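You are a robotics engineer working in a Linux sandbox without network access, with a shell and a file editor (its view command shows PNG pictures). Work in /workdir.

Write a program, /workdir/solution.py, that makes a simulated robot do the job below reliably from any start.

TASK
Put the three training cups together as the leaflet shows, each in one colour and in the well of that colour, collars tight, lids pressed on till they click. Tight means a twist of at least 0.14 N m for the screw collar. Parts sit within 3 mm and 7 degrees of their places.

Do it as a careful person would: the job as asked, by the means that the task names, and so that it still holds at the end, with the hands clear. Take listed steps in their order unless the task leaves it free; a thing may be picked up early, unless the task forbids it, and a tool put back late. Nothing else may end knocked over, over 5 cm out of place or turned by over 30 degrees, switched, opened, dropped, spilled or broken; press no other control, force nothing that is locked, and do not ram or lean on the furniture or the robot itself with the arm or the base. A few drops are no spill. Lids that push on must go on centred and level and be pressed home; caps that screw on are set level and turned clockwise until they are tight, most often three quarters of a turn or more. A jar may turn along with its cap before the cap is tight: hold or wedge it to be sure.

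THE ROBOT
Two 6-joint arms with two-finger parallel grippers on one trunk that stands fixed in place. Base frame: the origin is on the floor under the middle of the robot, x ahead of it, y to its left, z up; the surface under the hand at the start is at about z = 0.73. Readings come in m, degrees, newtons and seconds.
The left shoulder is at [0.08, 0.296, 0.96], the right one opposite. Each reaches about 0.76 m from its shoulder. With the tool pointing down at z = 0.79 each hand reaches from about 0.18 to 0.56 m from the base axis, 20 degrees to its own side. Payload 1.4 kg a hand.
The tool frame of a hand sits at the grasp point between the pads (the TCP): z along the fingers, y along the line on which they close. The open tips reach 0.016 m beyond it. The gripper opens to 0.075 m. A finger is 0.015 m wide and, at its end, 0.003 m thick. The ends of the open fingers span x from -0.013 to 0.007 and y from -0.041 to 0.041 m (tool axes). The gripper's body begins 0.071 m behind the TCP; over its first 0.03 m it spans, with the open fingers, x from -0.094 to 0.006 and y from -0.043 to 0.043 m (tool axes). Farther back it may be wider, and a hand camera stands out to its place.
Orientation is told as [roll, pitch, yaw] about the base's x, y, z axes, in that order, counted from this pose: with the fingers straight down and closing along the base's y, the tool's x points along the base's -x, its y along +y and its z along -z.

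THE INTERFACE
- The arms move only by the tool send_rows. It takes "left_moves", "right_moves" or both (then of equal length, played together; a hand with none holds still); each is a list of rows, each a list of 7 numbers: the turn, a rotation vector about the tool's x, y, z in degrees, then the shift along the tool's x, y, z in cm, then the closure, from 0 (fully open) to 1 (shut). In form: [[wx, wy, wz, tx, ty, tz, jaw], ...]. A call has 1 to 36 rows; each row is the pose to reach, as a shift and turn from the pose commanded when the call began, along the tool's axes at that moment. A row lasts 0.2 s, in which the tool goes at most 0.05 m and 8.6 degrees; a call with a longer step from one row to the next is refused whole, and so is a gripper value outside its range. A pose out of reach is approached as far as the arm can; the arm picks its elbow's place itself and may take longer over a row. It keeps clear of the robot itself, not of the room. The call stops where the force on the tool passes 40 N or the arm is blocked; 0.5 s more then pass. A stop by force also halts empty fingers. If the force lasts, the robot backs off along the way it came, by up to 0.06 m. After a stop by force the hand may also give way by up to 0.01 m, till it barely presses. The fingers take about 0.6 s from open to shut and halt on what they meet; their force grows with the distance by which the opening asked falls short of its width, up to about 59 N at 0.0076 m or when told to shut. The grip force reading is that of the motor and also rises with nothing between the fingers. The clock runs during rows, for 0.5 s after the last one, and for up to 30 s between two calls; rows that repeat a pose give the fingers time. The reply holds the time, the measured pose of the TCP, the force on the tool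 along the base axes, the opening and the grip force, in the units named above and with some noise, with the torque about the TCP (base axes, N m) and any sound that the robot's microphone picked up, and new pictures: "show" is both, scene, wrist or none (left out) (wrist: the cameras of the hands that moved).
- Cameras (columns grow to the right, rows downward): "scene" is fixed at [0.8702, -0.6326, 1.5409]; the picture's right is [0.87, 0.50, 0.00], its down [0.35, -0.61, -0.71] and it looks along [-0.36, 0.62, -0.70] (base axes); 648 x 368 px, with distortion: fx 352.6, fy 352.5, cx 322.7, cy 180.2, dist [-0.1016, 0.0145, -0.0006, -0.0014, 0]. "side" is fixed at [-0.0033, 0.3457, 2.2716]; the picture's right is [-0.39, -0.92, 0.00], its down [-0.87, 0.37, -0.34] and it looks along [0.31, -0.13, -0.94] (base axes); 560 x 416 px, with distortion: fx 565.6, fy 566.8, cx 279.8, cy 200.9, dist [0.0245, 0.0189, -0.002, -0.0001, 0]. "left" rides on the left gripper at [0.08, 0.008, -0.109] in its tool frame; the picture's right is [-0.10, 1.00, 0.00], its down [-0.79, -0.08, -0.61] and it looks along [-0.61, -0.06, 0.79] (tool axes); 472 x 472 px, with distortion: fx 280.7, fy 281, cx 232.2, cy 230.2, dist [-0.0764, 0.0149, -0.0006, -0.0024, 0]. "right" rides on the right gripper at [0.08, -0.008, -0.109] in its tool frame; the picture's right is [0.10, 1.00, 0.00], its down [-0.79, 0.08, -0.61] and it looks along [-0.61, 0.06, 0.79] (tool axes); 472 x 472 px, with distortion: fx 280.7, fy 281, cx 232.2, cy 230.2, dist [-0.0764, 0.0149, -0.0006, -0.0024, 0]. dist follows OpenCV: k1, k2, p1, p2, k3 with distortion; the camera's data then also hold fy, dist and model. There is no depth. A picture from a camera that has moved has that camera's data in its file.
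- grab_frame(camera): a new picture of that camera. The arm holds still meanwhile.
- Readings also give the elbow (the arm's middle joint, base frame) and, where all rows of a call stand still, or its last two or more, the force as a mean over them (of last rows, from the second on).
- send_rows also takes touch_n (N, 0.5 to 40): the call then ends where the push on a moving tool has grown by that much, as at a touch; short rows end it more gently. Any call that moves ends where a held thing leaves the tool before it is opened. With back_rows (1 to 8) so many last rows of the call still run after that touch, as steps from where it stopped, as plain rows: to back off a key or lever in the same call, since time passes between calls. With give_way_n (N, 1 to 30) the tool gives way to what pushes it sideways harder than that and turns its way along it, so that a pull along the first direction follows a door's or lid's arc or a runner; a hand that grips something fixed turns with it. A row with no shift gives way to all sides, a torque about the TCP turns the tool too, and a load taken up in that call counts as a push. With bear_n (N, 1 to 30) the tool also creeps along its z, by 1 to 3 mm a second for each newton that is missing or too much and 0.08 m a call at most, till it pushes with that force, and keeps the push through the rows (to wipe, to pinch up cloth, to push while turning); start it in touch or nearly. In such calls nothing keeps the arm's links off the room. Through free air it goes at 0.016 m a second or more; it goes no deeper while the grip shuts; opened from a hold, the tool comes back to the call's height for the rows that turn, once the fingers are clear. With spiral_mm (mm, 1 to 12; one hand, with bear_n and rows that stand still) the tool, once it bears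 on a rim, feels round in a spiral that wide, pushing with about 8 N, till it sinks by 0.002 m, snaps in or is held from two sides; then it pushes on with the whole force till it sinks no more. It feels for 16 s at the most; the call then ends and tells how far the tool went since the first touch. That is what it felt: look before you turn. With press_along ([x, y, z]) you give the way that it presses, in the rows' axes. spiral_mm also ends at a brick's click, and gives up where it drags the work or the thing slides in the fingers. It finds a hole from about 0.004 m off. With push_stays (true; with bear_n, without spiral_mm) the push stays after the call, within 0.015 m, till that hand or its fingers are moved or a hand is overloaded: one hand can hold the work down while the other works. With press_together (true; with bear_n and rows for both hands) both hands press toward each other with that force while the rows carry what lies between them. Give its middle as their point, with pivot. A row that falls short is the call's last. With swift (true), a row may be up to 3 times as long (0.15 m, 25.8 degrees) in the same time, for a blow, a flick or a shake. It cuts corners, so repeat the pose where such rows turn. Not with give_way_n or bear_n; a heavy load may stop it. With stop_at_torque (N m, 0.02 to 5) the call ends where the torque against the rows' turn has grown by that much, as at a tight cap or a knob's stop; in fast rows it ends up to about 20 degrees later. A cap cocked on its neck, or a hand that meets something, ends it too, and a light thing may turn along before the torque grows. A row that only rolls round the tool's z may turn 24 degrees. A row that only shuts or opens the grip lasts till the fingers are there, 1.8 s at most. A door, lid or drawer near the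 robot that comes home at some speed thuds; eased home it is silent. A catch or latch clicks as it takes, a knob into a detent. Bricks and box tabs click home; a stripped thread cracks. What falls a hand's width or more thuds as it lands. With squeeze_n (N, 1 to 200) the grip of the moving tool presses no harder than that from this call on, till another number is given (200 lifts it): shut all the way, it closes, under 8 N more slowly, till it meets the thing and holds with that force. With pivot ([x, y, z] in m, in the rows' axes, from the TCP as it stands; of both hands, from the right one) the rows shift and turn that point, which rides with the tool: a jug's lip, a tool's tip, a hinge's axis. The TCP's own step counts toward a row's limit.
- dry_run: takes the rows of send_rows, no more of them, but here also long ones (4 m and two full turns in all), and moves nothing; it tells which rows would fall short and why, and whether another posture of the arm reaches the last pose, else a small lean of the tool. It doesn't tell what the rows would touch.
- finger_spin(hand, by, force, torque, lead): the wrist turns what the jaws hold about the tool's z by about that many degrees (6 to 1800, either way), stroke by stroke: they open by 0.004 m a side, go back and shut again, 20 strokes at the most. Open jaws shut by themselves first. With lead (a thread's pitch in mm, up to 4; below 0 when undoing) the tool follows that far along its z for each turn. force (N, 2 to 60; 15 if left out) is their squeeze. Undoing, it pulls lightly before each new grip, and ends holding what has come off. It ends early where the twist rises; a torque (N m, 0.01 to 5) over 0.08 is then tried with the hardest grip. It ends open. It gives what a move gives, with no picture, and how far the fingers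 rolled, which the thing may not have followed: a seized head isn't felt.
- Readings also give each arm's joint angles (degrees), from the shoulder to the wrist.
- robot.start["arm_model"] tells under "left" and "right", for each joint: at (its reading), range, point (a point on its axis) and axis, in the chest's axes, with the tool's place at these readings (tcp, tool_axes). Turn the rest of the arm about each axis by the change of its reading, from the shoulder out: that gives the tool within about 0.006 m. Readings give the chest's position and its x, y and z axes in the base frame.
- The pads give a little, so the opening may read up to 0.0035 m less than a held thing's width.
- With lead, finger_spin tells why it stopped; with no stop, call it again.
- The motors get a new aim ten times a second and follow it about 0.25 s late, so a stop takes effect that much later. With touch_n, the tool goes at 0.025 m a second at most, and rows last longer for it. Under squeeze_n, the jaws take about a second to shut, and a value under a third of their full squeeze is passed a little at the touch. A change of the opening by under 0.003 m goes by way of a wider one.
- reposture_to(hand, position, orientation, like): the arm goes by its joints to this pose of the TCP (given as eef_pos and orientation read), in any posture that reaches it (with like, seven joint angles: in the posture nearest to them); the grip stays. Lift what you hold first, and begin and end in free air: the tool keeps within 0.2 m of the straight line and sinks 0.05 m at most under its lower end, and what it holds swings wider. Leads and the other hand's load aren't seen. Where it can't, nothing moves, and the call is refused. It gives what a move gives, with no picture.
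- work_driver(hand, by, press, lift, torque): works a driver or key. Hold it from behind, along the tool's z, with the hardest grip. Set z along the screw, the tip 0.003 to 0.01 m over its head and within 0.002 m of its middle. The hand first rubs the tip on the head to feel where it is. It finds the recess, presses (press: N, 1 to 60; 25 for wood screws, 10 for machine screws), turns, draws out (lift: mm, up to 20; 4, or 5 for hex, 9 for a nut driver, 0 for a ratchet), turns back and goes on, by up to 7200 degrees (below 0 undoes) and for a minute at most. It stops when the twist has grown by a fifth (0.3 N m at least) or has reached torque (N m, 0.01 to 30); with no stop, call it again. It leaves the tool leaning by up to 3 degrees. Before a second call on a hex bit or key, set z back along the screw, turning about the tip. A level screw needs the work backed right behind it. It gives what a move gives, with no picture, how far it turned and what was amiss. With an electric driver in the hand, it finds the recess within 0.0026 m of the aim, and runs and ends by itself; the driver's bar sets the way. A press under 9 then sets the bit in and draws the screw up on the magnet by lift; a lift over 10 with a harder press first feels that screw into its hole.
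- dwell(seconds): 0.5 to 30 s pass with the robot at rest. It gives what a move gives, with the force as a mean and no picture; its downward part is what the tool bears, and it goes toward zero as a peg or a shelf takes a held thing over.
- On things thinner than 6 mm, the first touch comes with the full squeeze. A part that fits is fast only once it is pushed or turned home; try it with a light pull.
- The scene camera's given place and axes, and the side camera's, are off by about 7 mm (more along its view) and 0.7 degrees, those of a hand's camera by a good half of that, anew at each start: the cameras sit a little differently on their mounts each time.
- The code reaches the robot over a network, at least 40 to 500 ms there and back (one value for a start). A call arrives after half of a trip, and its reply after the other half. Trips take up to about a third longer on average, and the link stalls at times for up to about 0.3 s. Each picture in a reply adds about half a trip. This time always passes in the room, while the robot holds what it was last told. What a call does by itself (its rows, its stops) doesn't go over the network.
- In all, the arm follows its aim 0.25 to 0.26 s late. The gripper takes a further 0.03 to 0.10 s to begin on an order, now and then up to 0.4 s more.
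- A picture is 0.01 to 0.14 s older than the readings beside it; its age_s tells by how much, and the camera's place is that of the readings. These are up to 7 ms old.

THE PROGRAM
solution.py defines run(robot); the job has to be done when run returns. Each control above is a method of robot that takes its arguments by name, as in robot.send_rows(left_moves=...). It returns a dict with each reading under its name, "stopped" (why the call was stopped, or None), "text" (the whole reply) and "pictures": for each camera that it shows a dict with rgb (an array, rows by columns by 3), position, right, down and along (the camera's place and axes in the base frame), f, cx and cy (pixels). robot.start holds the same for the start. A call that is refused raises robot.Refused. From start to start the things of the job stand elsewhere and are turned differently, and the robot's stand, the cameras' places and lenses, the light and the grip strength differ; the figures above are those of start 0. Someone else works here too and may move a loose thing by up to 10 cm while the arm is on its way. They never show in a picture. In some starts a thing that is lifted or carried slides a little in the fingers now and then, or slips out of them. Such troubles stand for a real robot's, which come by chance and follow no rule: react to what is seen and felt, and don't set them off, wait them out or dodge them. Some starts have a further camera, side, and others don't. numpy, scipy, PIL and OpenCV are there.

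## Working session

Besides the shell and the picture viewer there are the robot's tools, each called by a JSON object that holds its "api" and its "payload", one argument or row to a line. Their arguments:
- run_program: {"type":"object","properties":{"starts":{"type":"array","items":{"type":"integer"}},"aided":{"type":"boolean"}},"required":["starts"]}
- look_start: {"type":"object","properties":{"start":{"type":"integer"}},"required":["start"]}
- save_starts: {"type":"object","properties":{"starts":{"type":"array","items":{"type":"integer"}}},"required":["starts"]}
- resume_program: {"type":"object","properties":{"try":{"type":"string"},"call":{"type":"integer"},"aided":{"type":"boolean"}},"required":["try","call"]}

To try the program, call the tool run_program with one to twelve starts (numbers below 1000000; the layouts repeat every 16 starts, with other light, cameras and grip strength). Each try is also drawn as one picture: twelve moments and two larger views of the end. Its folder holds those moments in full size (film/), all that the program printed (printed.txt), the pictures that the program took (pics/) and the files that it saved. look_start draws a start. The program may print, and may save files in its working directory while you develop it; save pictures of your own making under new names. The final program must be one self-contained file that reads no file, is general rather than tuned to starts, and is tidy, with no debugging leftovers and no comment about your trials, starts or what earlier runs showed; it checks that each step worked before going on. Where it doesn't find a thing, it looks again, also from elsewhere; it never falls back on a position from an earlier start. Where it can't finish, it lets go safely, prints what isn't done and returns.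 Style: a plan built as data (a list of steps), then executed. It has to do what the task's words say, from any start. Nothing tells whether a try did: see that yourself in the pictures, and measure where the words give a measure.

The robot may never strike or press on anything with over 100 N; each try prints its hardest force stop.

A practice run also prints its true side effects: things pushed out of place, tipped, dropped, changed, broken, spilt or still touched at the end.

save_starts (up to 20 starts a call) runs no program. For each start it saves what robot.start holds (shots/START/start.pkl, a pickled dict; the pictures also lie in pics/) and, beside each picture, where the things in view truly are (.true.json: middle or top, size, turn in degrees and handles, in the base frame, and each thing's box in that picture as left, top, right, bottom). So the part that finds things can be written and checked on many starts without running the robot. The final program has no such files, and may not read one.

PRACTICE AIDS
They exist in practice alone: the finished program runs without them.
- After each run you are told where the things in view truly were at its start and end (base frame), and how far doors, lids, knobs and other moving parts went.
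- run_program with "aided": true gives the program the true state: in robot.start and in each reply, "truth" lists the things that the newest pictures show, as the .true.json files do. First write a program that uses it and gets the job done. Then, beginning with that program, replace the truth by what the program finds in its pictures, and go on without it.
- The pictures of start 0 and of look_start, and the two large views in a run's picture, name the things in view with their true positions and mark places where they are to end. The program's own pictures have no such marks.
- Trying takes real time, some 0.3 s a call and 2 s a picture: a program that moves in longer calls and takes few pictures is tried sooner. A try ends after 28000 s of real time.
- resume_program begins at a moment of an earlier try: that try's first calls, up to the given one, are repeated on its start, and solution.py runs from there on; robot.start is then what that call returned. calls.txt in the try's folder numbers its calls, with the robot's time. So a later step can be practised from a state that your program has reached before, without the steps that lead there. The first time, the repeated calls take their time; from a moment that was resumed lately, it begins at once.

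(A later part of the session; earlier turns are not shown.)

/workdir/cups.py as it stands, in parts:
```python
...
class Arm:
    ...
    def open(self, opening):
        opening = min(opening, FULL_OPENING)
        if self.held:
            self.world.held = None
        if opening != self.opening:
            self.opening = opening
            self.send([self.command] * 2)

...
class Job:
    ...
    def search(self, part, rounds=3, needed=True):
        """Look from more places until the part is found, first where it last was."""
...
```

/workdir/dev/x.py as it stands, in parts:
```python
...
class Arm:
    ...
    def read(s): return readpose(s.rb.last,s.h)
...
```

```bash
cd /workdir; cat src/p4_world.py; cat ed.py
```

```text
# ---------------------------------------------------------------- what is known of the world

FAIR_MATCH, GOOD_MATCH, SURE_MATCH = 0.42, 0.55, 0.72
CLOSE_RANGE = 0.42

# The workplace, measured from where the holder stands at first.
BOARD_LOW, BOARD_HIGH = np.array([-0.06, -0.43]), np.array([0.22, 0.43])
BOARD_SAMPLES = np.array([(x, y, 0) for x in np.arange(-0.04, 0.2, 0.02) for y in np.arange(-0.4, 0.41, 0.02)])
PEG_PLACES = [(0.146, y) for y in (-0.09, 0.0, 0.09)]

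# How a hand holds a part: its pose in the tool's frame, the axis it may swivel round, its width, its pose before.
Hold = namedtuple("Hold", "side grip swivel width taken_from")


@dataclass(eq=False)
class Part:
    kind: str
    colour: int
    index: int
    pose: np.ndarray = None
    last_place: np.ndarray = None
    sightings: int = 0
    misses: int = 0
    trust: float = 0.0
    seen: Match = None
    fitted: bool = False
    rest_tilts: list = field(default_factory=list)

    @property
    def shape(self):
        return SHAPES[self.kind]

    @property
    def middle(self):
        return carry(self.pose, self.shape.centre[None])[0]

    @property
    def slot(self):
        start = 2 * ERROR_COUNT + 6 * self.index
        return slice(start, start + 6)

    def __str__(self):
        return self.kind if self.colour in (None, WHITE) else f"{COLOUR_NAMES[self.colour]} {self.kind}"


class World:
    """Kalman filter over both arms' reading errors and the poses of all parts."""

    def __init__(self):
        self.holder = Part("holder", None, 0)
        self.parts = [self.holder]
        for kind in ASSEMBLY:
            for colour in CUP_COLOURS:
                self.parts.append(Part(kind, WHITE if kind == "spout" else colour, len(self.parts)))
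        self.errors = {side: ERROR_MEAN.copy() for side in SIDES}
        self.error_slot = {side: slice(i * ERROR_COUNT, (i + 1) * ERROR_COUNT) for i, side in enumerate(SIDES)}
        self.mounts, self.last_reading = {}, {}
        self.workplace, self.surveyed = Part("board", None, len(self.parts)), False
        self.board_chromas = {side: [] for side in SIDES}
        self.held = self.hold = self.grip = None
        self.downhill = UP
        self.doubt = np.diag(np.r_[ERROR_SIZE, ERROR_SIZE, np.ones(6 * len(self.parts) + 6)] ** 2)

    @property
    def board(self):
        return self.workplace.pose

    def true_pose(self, side, reading):
        return nudge(reading, error_basis(side, reading) @ self.errors[side])

    def reading_for(self, side, pose):
        """What the arm reads when its tool is truly at the pose."""
        reading = pose
        for _ in range(3):
            reading = nudge(pose, -error_basis(side, reading) @ self.errors[side])
        return reading

    def nominal(self, side, poses):
        """True tool poses as an arm without errors in its stand and its tool's seat would have them."""
        errors, base = self.errors[side], shift(*shoulder(side))
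        return base @ inverse(nudge(base, errors[16:22])) @ poses @ inverse(nudge(np.eye(4), errors[:6]))

    def loose(self):
        """The parts whose place is known and that no hand holds."""
        return [part for part in self.parts if part.pose is not None and part is not self.held]

    def missing(self):
        return [part for part in self.parts if part.pose is None]

    def pegs(self):
        return [] if self.board is None else [self.board @ shift(x, y) for x, y in PEG_PLACES]

    def well(self, colour):
        return self.holder.pose @ shift(*self.holder.shape.well(colour))

    def solids(self, *but):
        """(shape, colour, pose) of everything that can hide a part."""
        return ([(part.shape, part.colour, part.pose) for part in self.parts
                 if part.pose is not None and part not in but]
                + [(SHAPES["peg"], -1, pose) for pose in self.pegs()])

    def in_work_area(self, point):
        x, y = point[:2] if self.board is None else (point - self.board[:3, 3])[:2] + (0.48, 0)
        return 0.18 < point[0] and x < 0.77 and -0.65 < y < 0.47

    def put(self, part, pose, doubt):
        """Forget what was known of the part and give it a new pose."""
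        part.pose, part.misses, part.trust = pose, 0, 0.0
        self.doubt[part.slot, :] = self.doubt[:, part.slot] = 0
        self.doubt[part.slot, part.slot] = doubt

    def attach(self, part, base, pose, doubt):
        """Give the part a pose that is known relative to another part."""
        self.put(part, pose, doubt)
        link = lever(pose[:3, 3] - base.pose[:3, 3])
        self.doubt[part.slot, :] += link @ self.doubt[base.slot, :]
        self.doubt[:, part.slot] += self.doubt[:, base.slot] @ link.T

    def lose(self, part):
        if part.pose is not None:
            part.last_place = part.middle
        part.pose, part.trust, part.fitted = None, 0.0, False
        if part is self.held:
            self.held = None

    def take(self, part, hold):
        """From now on the part's state is its pose in the tool's frame."""
        self.held, self.hold, self.grip, part.fitted = part, hold, hold.grip, False
        self.put(part, part.pose, self.grip_doubt(1.2 * MM, 0.4 * MM))

    def grip_doubt(self, slide, play):
        """Covariance of a grip that may slide between the pads but hardly give across them."""
        doubt = np.diag([slide, play, slide, 50 * play, 45 * slide, 50 * play]) ** 2
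        doubt[3:, 3:] += np.outer(self.hold.swivel, self.hold.swivel) * (60 * slide) ** 2
        about = lever(self.grip[:3, 3] - (0, 0, 7 * MM))
        return about @ doubt @ about.T

    def jostle(self, parts, doubt):
        """The parts may have been moved a little, all together."""
        links = np.zeros((len(self.doubt), 6))
        for part in parts:
            links[part.slot] = lever(part.pose[:3, 3] - parts[0].pose[:3, 3])
        self.doubt += links @ doubt @ links.T

    def correct(self, rows, surprise):
        """Kalman update with measurements of unit variance."""
        gain = np.linalg.solve(rows @ self.doubt @ rows.T + np.eye(len(rows)), rows @ self.doubt).T
        step = gain @ surprise
        self.doubt -= gain @ rows @ self.doubt
        self.doubt = (self.doubt + self.doubt.T) / 2
        for side, slot in self.error_slot.items():
            self.errors[side] += step[slot]
        for part in self.loose() + [self.workplace] * (self.board is not None):
            part.pose = nudge(part.pose, step[part.slot])
        if self.held:
            self.grip = nudge(self.grip, step[self.held.slot])

    def aim(self, view):
        view.tool = self.true_pose(view.side, view.reading)
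        view.camera = view.tool @ self.mounts[view.side]
        if self.held and self.hold.side == view.side:
            self.held.pose = view.tool @ self.grip

    def relative_rows(self, view, part):
        """How the state moves the part relative to the camera."""
        rows = np.zeros((6, len(self.doubt)))
        if part is self.held:
            rows[:, part.slot] = np.kron(np.eye(2), view.tool[:3, :3])
        else:
            rows[:, part.slot] = np.eye(6)
            arm = part.pose[:3, 3] - view.tool[:3, 3]
            rows[:, self.error_slot[view.side]] = -lever(arm) @ error_basis(view.side, view.reading)
        return rows

    def measurement(self, view, part, match):
        """A match as rows and surprises of unit variance, allowing for the outline's own errors."""
        ray = match.middle - view.camera[:3, 3]
        depth, angle = (0.002, 0.15 * DEG) if part is self.holder else (0.006, 1.0 * DEG)
        floor = spread(0, 0, angle, angle)
        floor[:3, :3] = 0.0007 ** 2 * (ray @ ray) * np.eye(3) + depth ** 2 * np.outer(ray, ray)
        about = lever(match.pose[:3, 3] - match.middle)
        soften = np.eye(6) + match.information @ about @ floor @ about.T
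        information, pull = np.linalg.solve(soften, match.information), np.linalg.solve(soften, match.pull)
        values, vectors = np.linalg.eigh((information + information.T) / 2)
        root, vectors = np.sqrt(values[values > 1]), vectors[:, values > 1].T
        surprise = root * (vectors @ offset(match.pose, part.pose)) + vectors @ pull / root
        return root[:, None] * vectors @ self.relative_rows(view, part), surprise

    def disagreement(self, rows, surprise):
        return surprise @ np.linalg.solve(rows @ self.doubt @ rows.T + np.eye(len(rows)), surprise)

    def telling(self, view, part, match):
        """Whether a match is good enough to overrule the estimate."""
        count, quality = (80, 0.68) if part.fitted else (60, GOOD_MATCH)
        close = np.linalg.norm(match.middle - view.camera[:3, 3]) < CLOSE_RANGE
        return close and match.count > count and match.quality > quality

    def fuse(self, view, part, match):
        """Take a match in; if it disagrees with the estimate, the part has moved."""
        if part is self.held:
            if self.disagreement(*self.measurement(view, part, match)) > 25:
                self.put(part, part.pose, self.grip_doubt(4 * MM, 0.5 * MM))
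        elif part.sightings and not self.telling(view, part, match):
            if self.disagreement(*self.measurement(view, part, match)) > 35:
                part.trust *= 0.9
                return
        elif self.disagreement(*self.measurement(view, part, match)) > 60:
            self.put(part, *self.at_rest(part.kind, match.pose))
            if self.disagreement(*self.measurement(view, part, match)) > 60:
                self.put(part, match.pose, spread(0.03, 8 * MM, 12 * DEG, 20 * DEG))
        self.correct(*self.measurement(view, part, match))
        self.aim(view)
        part.seen, part.misses, part.trust = match, 0, max(part.trust, match.quality)
        part.sightings += 1

    def ground(self, point, margin=0.0):
        """Height of what a thing at the point stands on; None in a well or near the board's edge."""
        if self.board is None:
            return None
        if self.holder.pose is not None and any(np.linalg.norm((point - self.well(colour)[:3, 3])[:2]) < 0.012
                                                for colour in CUP_COLOURS):
            return None
        place = carry(inverse(self.board), point[None])[0, :2]
        inside = min((place - BOARD_LOW).min(), (BOARD_HIGH - place).min())
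        return None if abs(inside) < margin else BOARD_Z if inside > 0 else TABLE_Z

    def at_rest(self, kind, pose):
        """A rough pose made level where the part can only stand level, and its covariance."""
        level = turn((0, 0, heading_of(pose)))
        if kind == "holder":
            return frame(level, (*pose[:2, 3], BOARD_Z)), spread(0.05, 0.2 * MM, 0.05 * DEG, 20 * DEG)
        ground = self.ground(pose[:3, 3], 0.035)
        if kind != "ring" and ground and tilt_of(pose) < 25 * DEG and abs(pose[2, 3] - ground) < 0.02:
            return frame(level, (*pose[:2, 3], ground)), spread(0.03, 0.3 * MM, 0.3 * DEG, 20 * DEG)
        return pose, spread(0.03, 5 * MM, 12 * DEG, 20 * DEG)

    def wander(self, view):
        """The arm's remainder error fades with the way since its last picture."""
        step = offset(view.reading, self.last_reading.get(view.side, view.reading))
        self.last_reading[view.side] = view.reading
        keep = 0.9 * math.exp(-np.linalg.norm(step[:3]) / 0.15 - np.linalg.norm(step[3:]) / 0.7)
        end = self.error_slot[view.side].stop
        rest = slice(end - 6, end)
        self.errors[view.side][-6:] *= keep
        self.doubt[rest, :] *= keep
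        self.doubt[:, rest] *= keep
        self.doubt[rest, rest] += np.diag(ERROR_SIZE[-6:] ** 2) * (1 - keep ** 2)

    def share_in_view(self, view, part):
        return view.shows(carry(inverse(view.camera) @ part.pose, part.shape.cloud[::7])).mean()

    def track(self, view, part):
        """Find a known part again near its expected place."""
        rows = self.relative_rows(view, part)
        doubt = rows @ self.doubt @ rows.T
        distance = np.linalg.norm(part.middle - view.camera[:3, 3])
        blur = math.sqrt(np.trace(doubt[:3, :3]) / 3) * view.focal / distance
        others = self.solids(part)
        match = match_shape(view, part.shape, part.colour, part.pose, doubt + spread(MM, MM, DEG, 3 * DEG), others,
                            [reach for reach in (24, 16, 10, 6) if reach < 4 * blur] + [4, 2])
        if match is None or match.count < 30:
            return
        if match.quality < SURE_MATCH and match.count > 45:
            wider = match_shape(view, part.shape, part.colour, part.pose,
                                doubt + spread(10 * MM, 4 * MM, 6 * DEG, 15 * DEG), others, (16, 10, 6, 4, 2))
            if wider and wider.count > 30 and wider.quality > max(match.quality + 0.1, GOOD_MATCH + 0.1):
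                match = wider
        if match.quality > GOOD_MATCH:
            self.fuse(view, part, match)
        elif distance < CLOSE_RANGE:
            part.trust = 0.0
            part.misses += match.quality < 0.4 and match.count > 45

    def follow(self, view, part):
        """Track a part, and give it up as lost when it keeps failing to show."""
        self.track(view, part)
        if part.misses >= np.clip(part.sightings, 1, 2) and not part.fitted:
            self.lose(part)

    def follow_grip(self, view):
        """Find the held part again: where it was, or else slid down some way between the pads."""
        part, axes, others = self.held, np.kron(np.eye(2), view.tool[:3, :3]), self.solids(self.held)
        least = 55 if part.kind == "ring" else 30

        def fit(grip, doubt, reaches):
            match = match_shape(view, part.shape, part.colour, view.tool @ grip, axes @ doubt @ axes.T, others, reaches)
            return match.quality if match and match.count > least else 0, grip, doubt, match

        self.doubt[part.slot, part.slot] += self.grip_doubt(0.3 * MM, 0)
        doubt = self.doubt[part.slot, part.slot] + spread(MM, MM, DEG, 3 * DEG)
        quality, _, _, match = fit(self.grip, doubt, (6, 4, 2))
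        before, self.downhill = self.downhill, unit(-view.tool[2, :3] * (1, 0, 1))
        if quality < SURE_MATCH + 0.05:
            ways = [self.downhill] + [before, unit(before + self.downhill)] * bool(before @ self.downhill < 0.95)
            slides = [*2.5 * MM * circle(6)[:, [0, 2, 1]],
                      *(way * length * MM for way in ways for length in range(3, 28, 3))]
            fits = [fit(shift(*slide) @ self.grip, self.grip_doubt(1.5 * MM, 0.4 * MM)
                        + 0.04 * np.pad(np.outer(slide, slide), (0, 3)), (6, 4, 3, 2)) for slide in slides]
            scores = [entry[0] - min(15 * np.linalg.norm(slide), 0.12) for entry, slide in zip(fits, slides)]
            if max(scores) > max(quality, FAIR_MATCH):
                quality, self.grip, doubt, match = fits[np.argmax(scores)]
                self.put(part, view.tool @ self.grip, doubt)
        if quality > FAIR_MATCH:
            self.fuse(view, part, match)

    def find_heading(self, ring, view):
        """Take in a picture after the ring may have turned on its cup by any angle."""
        self.prepare(view)
        fits = [match_shape(view, ring.shape, ring.colour, ring.pose @ spin(angle * DEG), spread(MM, MM, DEG, 10 * DEG),
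                            self.solids(ring), (10, 6, 3, 2)) for angle in np.arange(0, 180, 7.5)]
        best = max(fits, key=lambda match: match.quality ** 3 * match.count if match else 0)
        if best:
            ring.pose = ring.pose @ spin(heading_of(best.pose) - heading_of(ring.pose))
        self.jostle([ring], spread(0, 0, 0, 10 * DEG))
        self.observe(view)

    def find_holder(self, view):
        """Two coloured well floors at the right distance give the holder's pose."""
        shape = self.holder.shape
        floors = [(colour, view.on_level(pixel, BOARD_Z + shape.FLOOR)) for colour in CUP_COLOURS
                  for pixel, _ in blobs(view.mask(colour), 120)[:6]]
        matches = []
        for first, a in floors:
            for second, b in floors:
                if second == first + 1 and abs(np.linalg.norm(a - b) / shape.PITCH - 1) < 0.2:
                    pose = (frame(turn((0, 0, math.atan2(b[0] - a[0], a[1] - b[1]))), (a + b) / 2)
                            @ shift(*-(shape.well(first) + shape.well(second)) / 2))
                    matches.append(match_shape(view, shape, None, pose, spread(0.02, 0.02, 4 * DEG, 6 * DEG),
                                               [], (14, 10, 7, 5, 3, 2)))
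        matches = [match for match in matches if match and match.quality > GOOD_MATCH and match.count > 120]
        if matches:
            best = max(matches, key=lambda match: match.quality)
            self.put(self.holder, *self.at_rest("holder", best.pose))
            self.correct(*self.measurement(view, self.holder, best))
            self.aim(view)
            self.track(view, self.holder)

    def silhouettes(self, view, solids):
        """Mask of the pixels that the solids cover."""
        mask = np.zeros((view.height, view.width), np.uint8)
        for shape, _, pose in solids:
            points = carry(inverse(view.camera) @ pose, shape.cloud)
            pixels = np.round(view.pixels(points[points[:, 2] > 0.03])).astype(np.int32)
            if len(pixels) > 3:
                cv2.fillConvexPoly(mask, cv2.convexHull(pixels), 1)
        return cv2.dilate(mask, np.ones((5, 5), np.uint8)) > 0

    def unsure(self, colour):
        """The parts of a colour that are missing or were never seen well where they are thought to be."""
        return [part for part in self.parts if part.colour == colour and part is not self.held and not part.fitted
                and (part.pose is None or part.trust < SURE_MATCH or part.sightings < 2 and not part.seen)]

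    def detect(self, view, colour):
        """Explain patches of one colour that no surely known part accounts for."""
        kinds = ("spout",) if colour == WHITE else ("cup", "ring", "collar", "lid")
        tried = []
        while self.unsure(colour) and len(tried) < 6:
            vague = self.unsure(colour)
            solids = self.solids(*vague)
            if self.holder.pose is not None and colour != WHITE:
                solids.append((SHAPES["floor"], colour, self.well(colour)))
            mask = view.mask(colour) & ~self.silhouettes(view, [solid for solid in solids if solid[1] == colour])
            fresh = []
            for pixel, area in blobs(mask, 80):
                place = view.on_level(pixel, BOARD_Z + 0.02)
                distance = np.linalg.norm(place - view.camera[:3, 3])
                if (self.in_work_area(place) and distance < 0.55 and area * (distance / view.focal / MM) ** 2 > 250
                        and all(np.linalg.norm(pixel - other) > 4 for other in tried)):
                    fresh.append(pixel)
            if not fresh:
                return
            tried.append(fresh[0])
            unknown = self.silhouettes(view, [solid for solid in solids if solid[0] is not self.holder.shape])
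            unknown |= (view.hidden > 0) | (view.rgb[..., 0] >= GLARE)
            fits = []
            for support in self.supports(view, fresh[0]):
                fits += self.explain(view, colour, likely_poses(view, fresh[0], mask, unknown, kinds, support), solids)
            if fits:
                self.adopt(view, vague, *max(fits, key=lambda fit: fit[0])[1:])

    def supports(self, view, pixel):
        """Heights of what a part seen at the pixel may lie on: the table, the holder or a cup."""
        levels = {(TABLE_Z + BOARD_Z) / 2}
        for part in self.loose() * self.surveyed:
            if part is self.holder or part.fitted and part.kind in ("cup", "collar"):
                cloud = carry(part.pose, part.shape.cloud)
                top = round(cloud[:, 2].max(), 2)
                if np.linalg.norm((cloud - view.on_level(pixel, top + 0.015))[:, :2], axis=1).min() < 0.03:
                    levels.add(top)
        return levels

    def explain(self, view, colour, guesses, solids):
        """(evidence, kind, match) for each of the better guesses that fits the picture's edges."""
        fits, wanted = [], [part.kind for part in self.unsure(colour)]
        guesses = sorted(guesses, key=lambda guess: -guess[0])
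        for overlap, kind, pose in guesses[:6]:
            if overlap > max(0.3, 0.75 * guesses[0][0]):
                pose, doubt = self.at_rest(kind, pose)
                match = match_shape(view, SHAPES[kind], colour, pose, doubt + spread(0, 3 * MM, DEG, 0),
                                    solids, (8, 6, 4, 3, 2))
                if match and match.count > 45 and match.quality > GOOD_MATCH + 0.05 and self.in_work_area(match.middle):
                    evidence = match.count ** 0.7 * (match.quality - 0.45) * overlap
                    fits.append((evidence * (1.4 if kind in wanted else 1), kind, match))
        return fits

    def adopt(self, view, vague, kind, match):
        """Give a new find to an unsure part of its kind, unless that part explains the picture as well."""
        middle = carry(match.pose, SHAPES[kind].centre[None])[0]
        gaps = {part: 0.15 if part.pose is None else np.linalg.norm(part.middle - middle) for part in vague}
        there = [part for part in vague if gaps[part] < 0.03]
        if any(part.seen and part.seen.quality > match.quality - 0.04 for part in there):
            return
        fitting = [part for part in vague if part.kind == kind and (part in there or not part.seen)]
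        if fitting:
            for part in there:
                self.lose(part)
            part = min(fitting, key=lambda part: gaps[part] + 0.2 * (part not in there and part.trust > 0))
            self.put(part, *self.at_rest(kind, match.pose))
            part.sightings = 0
            self.fuse(view, part, match)

    def balance(self, view):
        """Sort the picture's colours, with the pale board as the camera's colour reference."""
        chromas = self.board_chromas[view.side]
        if self.board is not None and self.held is None:
            points = carry(inverse(view.camera) @ self.board, BOARD_SAMPLES)
            pixels = view.pixels(points[view.shows(points)]).astype(int)
            found = view.chroma[pixels[:, 1], pixels[:, 0]]
            found = found[np.linalg.norm(found - BOARD_CHROMA, axis=1) < 0.15]
            if len(found) > 60:
                chromas.append(np.median(found, 0))
        view.classify(np.median(chromas, 0) if chromas else BOARD_CHROMA)

    def prepare(self, view):
        view.hide_gripper(self.mounts[view.side])
        self.aim(view)
        self.balance(view)

    def observe(self, view):
        """Take in one picture: follow the known parts and search it for the missing ones."""
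        self.wander(view)
        self.prepare(view)
        for part in self.parts:
            part.seen = None
        if self.held:
            self.follow_grip(view)
        if self.holder.pose is None:
            self.find_holder(view)
        elif self.share_in_view(view, self.holder) > 0.15:
            self.follow(view, self.holder)
        if self.holder.seen and not self.surveyed:
            self.attach(self.workplace, self.holder, self.holder.pose, np.zeros((6, 6)))
            self.balance(view)
        for part in sorted(self.loose(), key=lambda part: -part.sightings):
            if part is not self.holder and self.share_in_view(view, part) > 0.25:
                self.follow(view, part)
        for colour in (*CUP_COLOURS, WHITE):
            self.detect(view, colour)

import sys
def sub(f,a,b,n=1):
    p='/workdir/src/'+f;s=open(p).read()
    assert s.count(a)>=1,(f,a[:60])
    assert n!=1 or s.count(a)==1,('many',f,a[:60])
    open(p,'w').write(s.replace(a,b))
def between(f,a,b,new):
    p='/workdir/src/'+f;s=open(p).read();i=s.index(a);j=s.index(b,i) if b else len(s)
    open(p,'w').write(s[:i]+new+s[j:])
G,S,V,W,P,X='p1_geo.py','p2_shapes.py','p3_vision.py','p4_world.py','p5_plan.py','p6_exec.py'
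```

```bash
cd /workdir; cat > s25.py <<'E'
import re,glob,numpy as np
G=[]
for f in sorted(glob.glob('runs/027_start*/out.txt')):
    L=open(f).read().split('\n')
    for i,l in enumerate(L):
        if ' RES ' in l and 'lean' in l:
            z=float(re.search(r' z(\d+\.\d)',l).group(1))
            v=[np.array(list(map(float,m.split()))) for m in re.findall(r'(?:spout|cup) \[(.*?)\]',L[i-1])]
            G.append((z,*(v[-2]-v[-1]-(0,0,91.8)),'UNSEEN' in L[i-1]))
G=np.array(G)
for a,b in ((850,860.5),(860.5,862),(862,870)):
    g=G[(G[:,0]>a)&(G[:,0]<b)];print(a,len(g),'lat',np.percentile(np.hypot(g[:,1],g[:,2]),[0,50,90,100]).round(1),'z',np.percentile(g[:,3],[0,10,50,90,100]).round(1),g[:,4].sum())
E
python3 s25.py; grep -n "class Spout" -A22 src/p2_shapes.py; grep -n "LIES" -A10 src/p3_vision.py | head -50; grep -n "SHAPES = " -A16 src/p2_shapes.py
```

```text
850 106 lat [0.4 1.8 2.7 4.5] z [-0.3  0.3  0.7  1.4  2.1] 0.0
860.5 6 lat [0.4 2.2 2.6 2.8] z [1.6 1.8 2.2 2.4 2.5] 0.0
862 14 lat [1.2 6.1 7.5 8.6] z [4.  4.9 6.8 7.  7. ] 0.0
304:        for tilt, count, span, usual in LIES[kind]:
305-            pose = resting(kind, tilt * DEG, 0, support)
306-            level = carry(pose, shape.centre[None])[0, 2]
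307-            poses = [spin(heading) @ pose for heading in np.arange(count) * span * DEG / count]
308-            place = shift(*view.on_level(pixel, level)[:2])
309-            stamps = np.array([stamp(view, shape, place @ pose, corner, size, scale) for pose in poses])
310-            halos = np.array([cv2.dilate(np.sign(image), np.ones((9, 9), np.uint8)) for image in stamps])
311-            inner, outer = fft.rfft2(stamps).conj(), fft.rfft2(halos).conj()
312-            common, visible, around = (fft.irfft2(product)[:, :2 * slack + 1, :2 * slack + 1]
313-                                       for product in (patch * inner, known * inner, patch * outer))
314-            unseen = stamps.sum((1, 2), keepdims=True) - visible
158:SHAPES = {
159-    "cup": Shape([(0, 0), (24, 0), (25.9, 2.5), (25.9, 80.1), (21.1, 80), (21.1, 83), (21.7, 85), (21.7, 95.3),
160-                  (20.8, 97.8), (18.3, 97.8), (18.3, 3), (0, 3)]),
161-    "ring": Shape([(22.2, 0), (28, 0), (28, 4.1), (22.2, 4.1)],
162-                  [(30, 0.2), (45.5, -1.4), (50.4, -17.9), (50.3, -25.2), (43.5, -51)]),
163-    "spout": Shape([(0, 0), (16.6, 0), (17.6, 1.3), (17.6, 6), (20.8, 6), (21, 8), (12.5, 8), (12.5, 19),
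164-                    (8.1, 25.4), (7.5, 35.3), (6.5, 36.9), (5, 37.9), (0, 38)]),
165-    "collar": Shape([(22.8, 0), (26.5, 0), (26.5, 17.1), (25.7, 18.2), (21.6, 18.1), (21.5, 23.6), (20.2, 25),
166-                     (13.8, 24.9), (13.5, 15.6), (22.8, 15.6)]),
167-    "lid": Shape([(22, 0), (24.9, 0), (24.9, 25.9), (23.9, 29.8), (22.2, 32.4), (19.2, 34.6), (15.9, 35.1),
168-                  (0, 35.1), (0, 32), (22, 29)]),
169-    "peg": Shape([(0, 0), (24.5, 0), (24.5, 58), (21.5, 61), (0, 61)]),
170-    "floor": Shape([(0, 0), (20, 0), (20, 1), (0, 1)]),
171-    "holder": HolderShape(),
172-}
173-ASSEMBLY = ("cup", "ring", "spout", "collar", "lid")
174-
```

```bash
cd /workdir; cat src/p2_shapes.py
```

```text
# ---------------------------------------------------------------- shapes

RAY_STEPS = np.linspace(0, 1, 48, dtype=np.float32) ** 1.3


def circle(count):
    angles = (np.arange(count) + 0.5) * 2 * math.pi / count
    return np.c_[np.cos(angles), np.sin(angles), np.zeros(count)]


def along(a, b, spacing):
    """Evenly spaced points between a and b."""
    count = max(1, round(np.linalg.norm(b - a) / spacing))
    return a + (b - a) * (np.arange(count)[:, None] + 0.5) / count


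def box_points(low, high, spacing):
    """Points on the faces of a box."""
    ticks = [np.linspace(a, b, int((b - a) / spacing) + 2) for a, b in zip(low, high)]
    grid = np.stack(np.meshgrid(*ticks), -1).reshape(-1, 3)
    return grid[(np.isclose(grid, low) | np.isclose(grid, high)).any(1)]


class Shape:
    """A solid of revolution about z from its (radius, height) profile, with optional handles."""
    CELL = 0.25 * MM
    TUBE = 4 * MM

    def __init__(self, profile, handle=()):
        self.profile = np.array(profile, float) * MM
        self.handle = np.array(handle, float).reshape(-1, 2) * MM
        ends = np.roll(self.profile, -1, 0)
        normals = unit((ends - self.profile)[:, ::-1] * (1, -1))
        self.section = np.zeros((520, 160), np.uint8)
        corners = np.round((self.profile + (0, 0.01)) / self.CELL * 16).astype(np.int32)
        cv2.fillPoly(self.section, [corners], 1, shift=4)

        out, rims, flanks = circle(56), [], []
        for i, (radius, height) in enumerate(self.profile):
            before, after = normals[i - 1], normals[i]
            if radius > MM:
                convex = before[0] * after[1] > before[1] * after[0]
                rims.append(np.c_[radius * out + height * UP, before[0] * out + before[1] * UP,
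                                  after[0] * out + after[1] * UP, cross(UP, out),
                                  np.tile([convex, before @ after < 0.5], (len(out), 1))])
            if after[0] > 0.2:
                flanks += [[*point, *after, sign] for sign in (1, -1)
                           for point in along(self.profile[i], ends[i], 3 * MM)]
        self.rims, self.flanks = np.concatenate(rims), np.array(flanks)

        tubes = [[0, sign * y, z, 0, sign * (b - a)[0], (b - a)[1]] for sign in (1, -1)
                 for a, b in zip(self.handle, self.handle[1:]) for y, z in along(a, b, 3 * MM)]
        self.tubes = np.array(tubes).reshape(-1, 6)
        sketch = np.full((200, 160), 255, np.uint8)
        cv2.polylines(sketch, [np.round((self.handle + (0, 0.08)) * 2000).astype(np.int32)], False, 0)
        self.tube_distance = cv2.distanceTransform(sketch, cv2.DIST_L2, 5) / 2000

        self.cloud = self.surface(4 * MM)
        self.centre = UP * (self.cloud[:, 2].min() + self.cloud[:, 2].max()) / 2
        self.radius = np.linalg.norm(self.cloud - self.centre, axis=1).max() + MM

    def surface(self, spacing):
        patches = []
        for a, b in zip(self.profile, np.roll(self.profile, -1, 0)):
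            if a[0] + b[0] > MM:
                for radius, height in np.r_[[a], along(a, b, spacing)]:
                    patches.append(radius * circle(int(2 * math.pi * radius / spacing) + 1) + height * UP)
        for a, b in zip(self.handle, self.handle[1:]):
            normal = unit(np.array([0, a[1] - b[1], b[0] - a[0]]))
            hoop = self.TUBE * circle(int(0.026 / spacing)) @ np.array([(1, 0, 0), normal, (0, 0, 0)])
            for y, z in along(a, b + unit(b - a) * 3 * MM, spacing):
                patches += [(hoop + (0, y, z)) * (1, sign, 1) for sign in (1, -1)]
        return np.concatenate(patches)

    def contains(self, x, y, z):
        column = np.minimum(np.sqrt(x * x + y * y) / self.CELL + 0.5, 159).astype(int)
        solid = self.section[np.clip((z + 0.01) / self.CELL + 0.5, 0, 519).astype(int), column] > 0
        if len(self.handle):
            gap = self.tube_distance[np.clip((z + 0.08) * 2000 + 0.5, 0, 199).astype(int),
                                     np.minimum(np.abs(y) * 2000 + 0.5, 159).astype(int)]
            solid |= gap * gap + x * x < (self.TUBE - 0.4 * MM) ** 2
        return solid

    def outline(self, eye, colour):
        """Edge points that face the eye: places, tangents, normals, silhouette flags, colours."""
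        point, before, after, tangent, (convex, sharp) = *np.split(self.rims[:, :12], 4, 1), self.rims[:, 12:].T > 0
        first, second = (((eye - point) * normal).sum(1) > 0 for normal in (before, after))
        grazed = convex & (first != second)
        rims = np.c_[point, tangent, unit(before + after), grazed][grazed | (sharp & first & second)]

        radius, height, out, up, sign = self.flanks.T
        cos = (radius - up * (eye[2] - height) / out) / max(math.hypot(eye[0], eye[1]), 1e-6)
        angle = math.atan2(eye[1], eye[0]) + sign * np.arccos(np.clip(cos, -1, 1))
        x, y = np.cos(angle), np.sin(angle)
        flanks = np.c_[radius * x, radius * y, height, -up * x, -up * y, out,
                       out * x, out * y, up, np.ones(len(x))][np.abs(cos) < 1]

        point, tangent = self.tubes[:, :3], unit(self.tubes[:, 3:])
        normal = unit(cross(tangent, eye - point))
        tubes = [np.c_[point + self.TUBE * n, tangent, n, np.ones(len(n))] for n in (normal, -normal)]
        rows = np.concatenate([rims, flanks, *tubes])
        return rows[:, :3], rows[:, 3:6], rows[:, 6:9], rows[:, 9] > 0, np.full(len(rows), colour)


class HolderShape:
    """The wooden holder: three wells, each with a coloured floor and a coloured dot."""
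    HALF = np.array([42 * MM, 145 * MM])
    TOP, FLOOR, WELL, PITCH = 27 * MM, 7.4 * MM, 27 * MM, 95 * MM
    handle = ()

    def __init__(self):
        rows = []
        for colour in CUP_COLOURS:
            well = self.well(colour)
            for centre, radius, count, tint in ((well * (1, 1, 0) + self.TOP * UP, self.WELL, 48, -1),
                                                (well + 0.1 * MM * UP, 20 * MM, 40, colour),
                                                ((-34.3 * MM, well[1], self.TOP + 0.1 * MM), 4.7 * MM, 16, colour)):
                out = circle(count)
                rows.append(np.c_[centre + radius * out, cross(UP, out), out if tint >= 0 else -out,
                                  np.full(count, tint)])
        for out in np.array([(1, 0, 0), (-1, 0, 0), (0, 1, 0), (0, -1, 0)], float):
            middle = out * np.r_[self.HALF, 0] + self.TOP * UP
            half = cross(UP, out) * np.r_[self.HALF - 15 * MM, 0]
            rows.append(np.array([[*point, *unit(half), *out, -1]
                                  for point in along(middle - half, middle + half, 6 * MM)]))
        self.rows = np.concatenate(rows)
        self.cloud = box_points(np.r_[-self.HALF, 0], np.r_[self.HALF, self.TOP], 6 * MM)
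        self.centre, self.radius = UP * self.TOP / 2, 0.152

    def well(self, colour):
        return np.array([0, self.PITCH * (1 - colour), self.FLOOR])

    def contains(self, x, y, z):
        aside = y - np.clip(np.round(y / self.PITCH), -1, 1) * self.PITCH
        hollow = (x * x + aside * aside < self.WELL ** 2) & (z > self.FLOOR)
        return (np.abs(x) < self.HALF[0]) & (np.abs(y) < self.HALF[1]) & (z > 0) & (z < self.TOP) & ~hollow

    def outline(self, eye, colour):
        rows = self.rows
        return rows[:, :3], rows[:, 3:6], rows[:, 6:9], rows[:, 9] >= 0, rows[:, 9].astype(int)


def blocks(shape, starts, directions, length=1.0):
    """Which of the rays, given in the shape's frame, run into it."""
    middle = ((shape.centre - starts) * directions).sum(1)
    square = shape.radius ** 2 - ((shape.centre - starts) ** 2).sum(1) + middle ** 2
    half = np.sqrt(np.maximum(square, 0))
    near, far = np.maximum(middle - half, 0.8 * MM), np.minimum(middle + half, length)
    hit = (square > 0) & (far > near)
    if hit.any():
        first = (starts[hit] + near[hit, None] * directions[hit]).T.astype(np.float32)
        run = ((far - near)[hit, None] * directions[hit]).T.astype(np.float32)
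        hit[hit] = shape.contains(*(first[..., None] + run[..., None] * RAY_STEPS)).any(1)
    return hit


SHAPES = {
    "cup": Shape([(0, 0), (24, 0), (25.9, 2.5), (25.9, 80.1), (21.1, 80), (21.1, 83), (21.7, 85), (21.7, 95.3),
                  (20.8, 97.8), (18.3, 97.8), (18.3, 3), (0, 3)]),
    "ring": Shape([(22.2, 0), (28, 0), (28, 4.1), (22.2, 4.1)],
                  [(30, 0.2), (45.5, -1.4), (50.4, -17.9), (50.3, -25.2), (43.5, -51)]),
    "spout": Shape([(0, 0), (16.6, 0), (17.6, 1.3), (17.6, 6), (20.8, 6), (21, 8), (12.5, 8), (12.5, 19),
                    (8.1, 25.4), (7.5, 35.3), (6.5, 36.9), (5, 37.9), (0, 38)]),
    "collar": Shape([(22.8, 0), (26.5, 0), (26.5, 17.1), (25.7, 18.2), (21.6, 18.1), (21.5, 23.6), (20.2, 25),
                     (13.8, 24.9), (13.5, 15.6), (22.8, 15.6)]),
    "lid": Shape([(22, 0), (24.9, 0), (24.9, 25.9), (23.9, 29.8), (22.2, 32.4), (19.2, 34.6), (15.9, 35.1),
                  (0, 35.1), (0, 32), (22, 29)]),
    "peg": Shape([(0, 0), (24.5, 0), (24.5, 58), (21.5, 61), (0, 61)]),
    "floor": Shape([(0, 0), (20, 0), (20, 1), (0, 1)]),
    "holder": HolderShape(),
}
ASSEMBLY = ("cup", "ring", "spout", "collar", "lid")

# Ways a part may lie: tilt, number of directions to try, over which angle, and whether it is usual.
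LIES = {
    "cup": ((0, 1, 360, True), (90, 24, 360, False)),
    "ring": ((0, 18, 180, True), (65, 36, 360, True), (180, 18, 180, False)),
    "spout": ((0, 1, 360, True), (22, 6, 360, True), (115, 12, 360, False)),
    "collar": ((0, 1, 360, True), (20, 6, 360, True), (90, 12, 360, False), (180, 1, 360, False)),
    "lid": ((0, 1, 360, True), (20, 6, 360, True), (90, 12, 360, False), (180, 1, 360, False)),
}


def resting(kind, tilt, heading, level, x=0.0, y=0.0):
    """Pose of a part that touches the given level, its middle over (x, y)."""
    shape, axes = SHAPES[kind], turn((0, 0, heading)) @ turn((0, tilt, 0))
    middle = axes @ shape.centre
    return frame(axes, (x - middle[0], y - middle[1], level - (shape.cloud @ axes[2]).min()))
```

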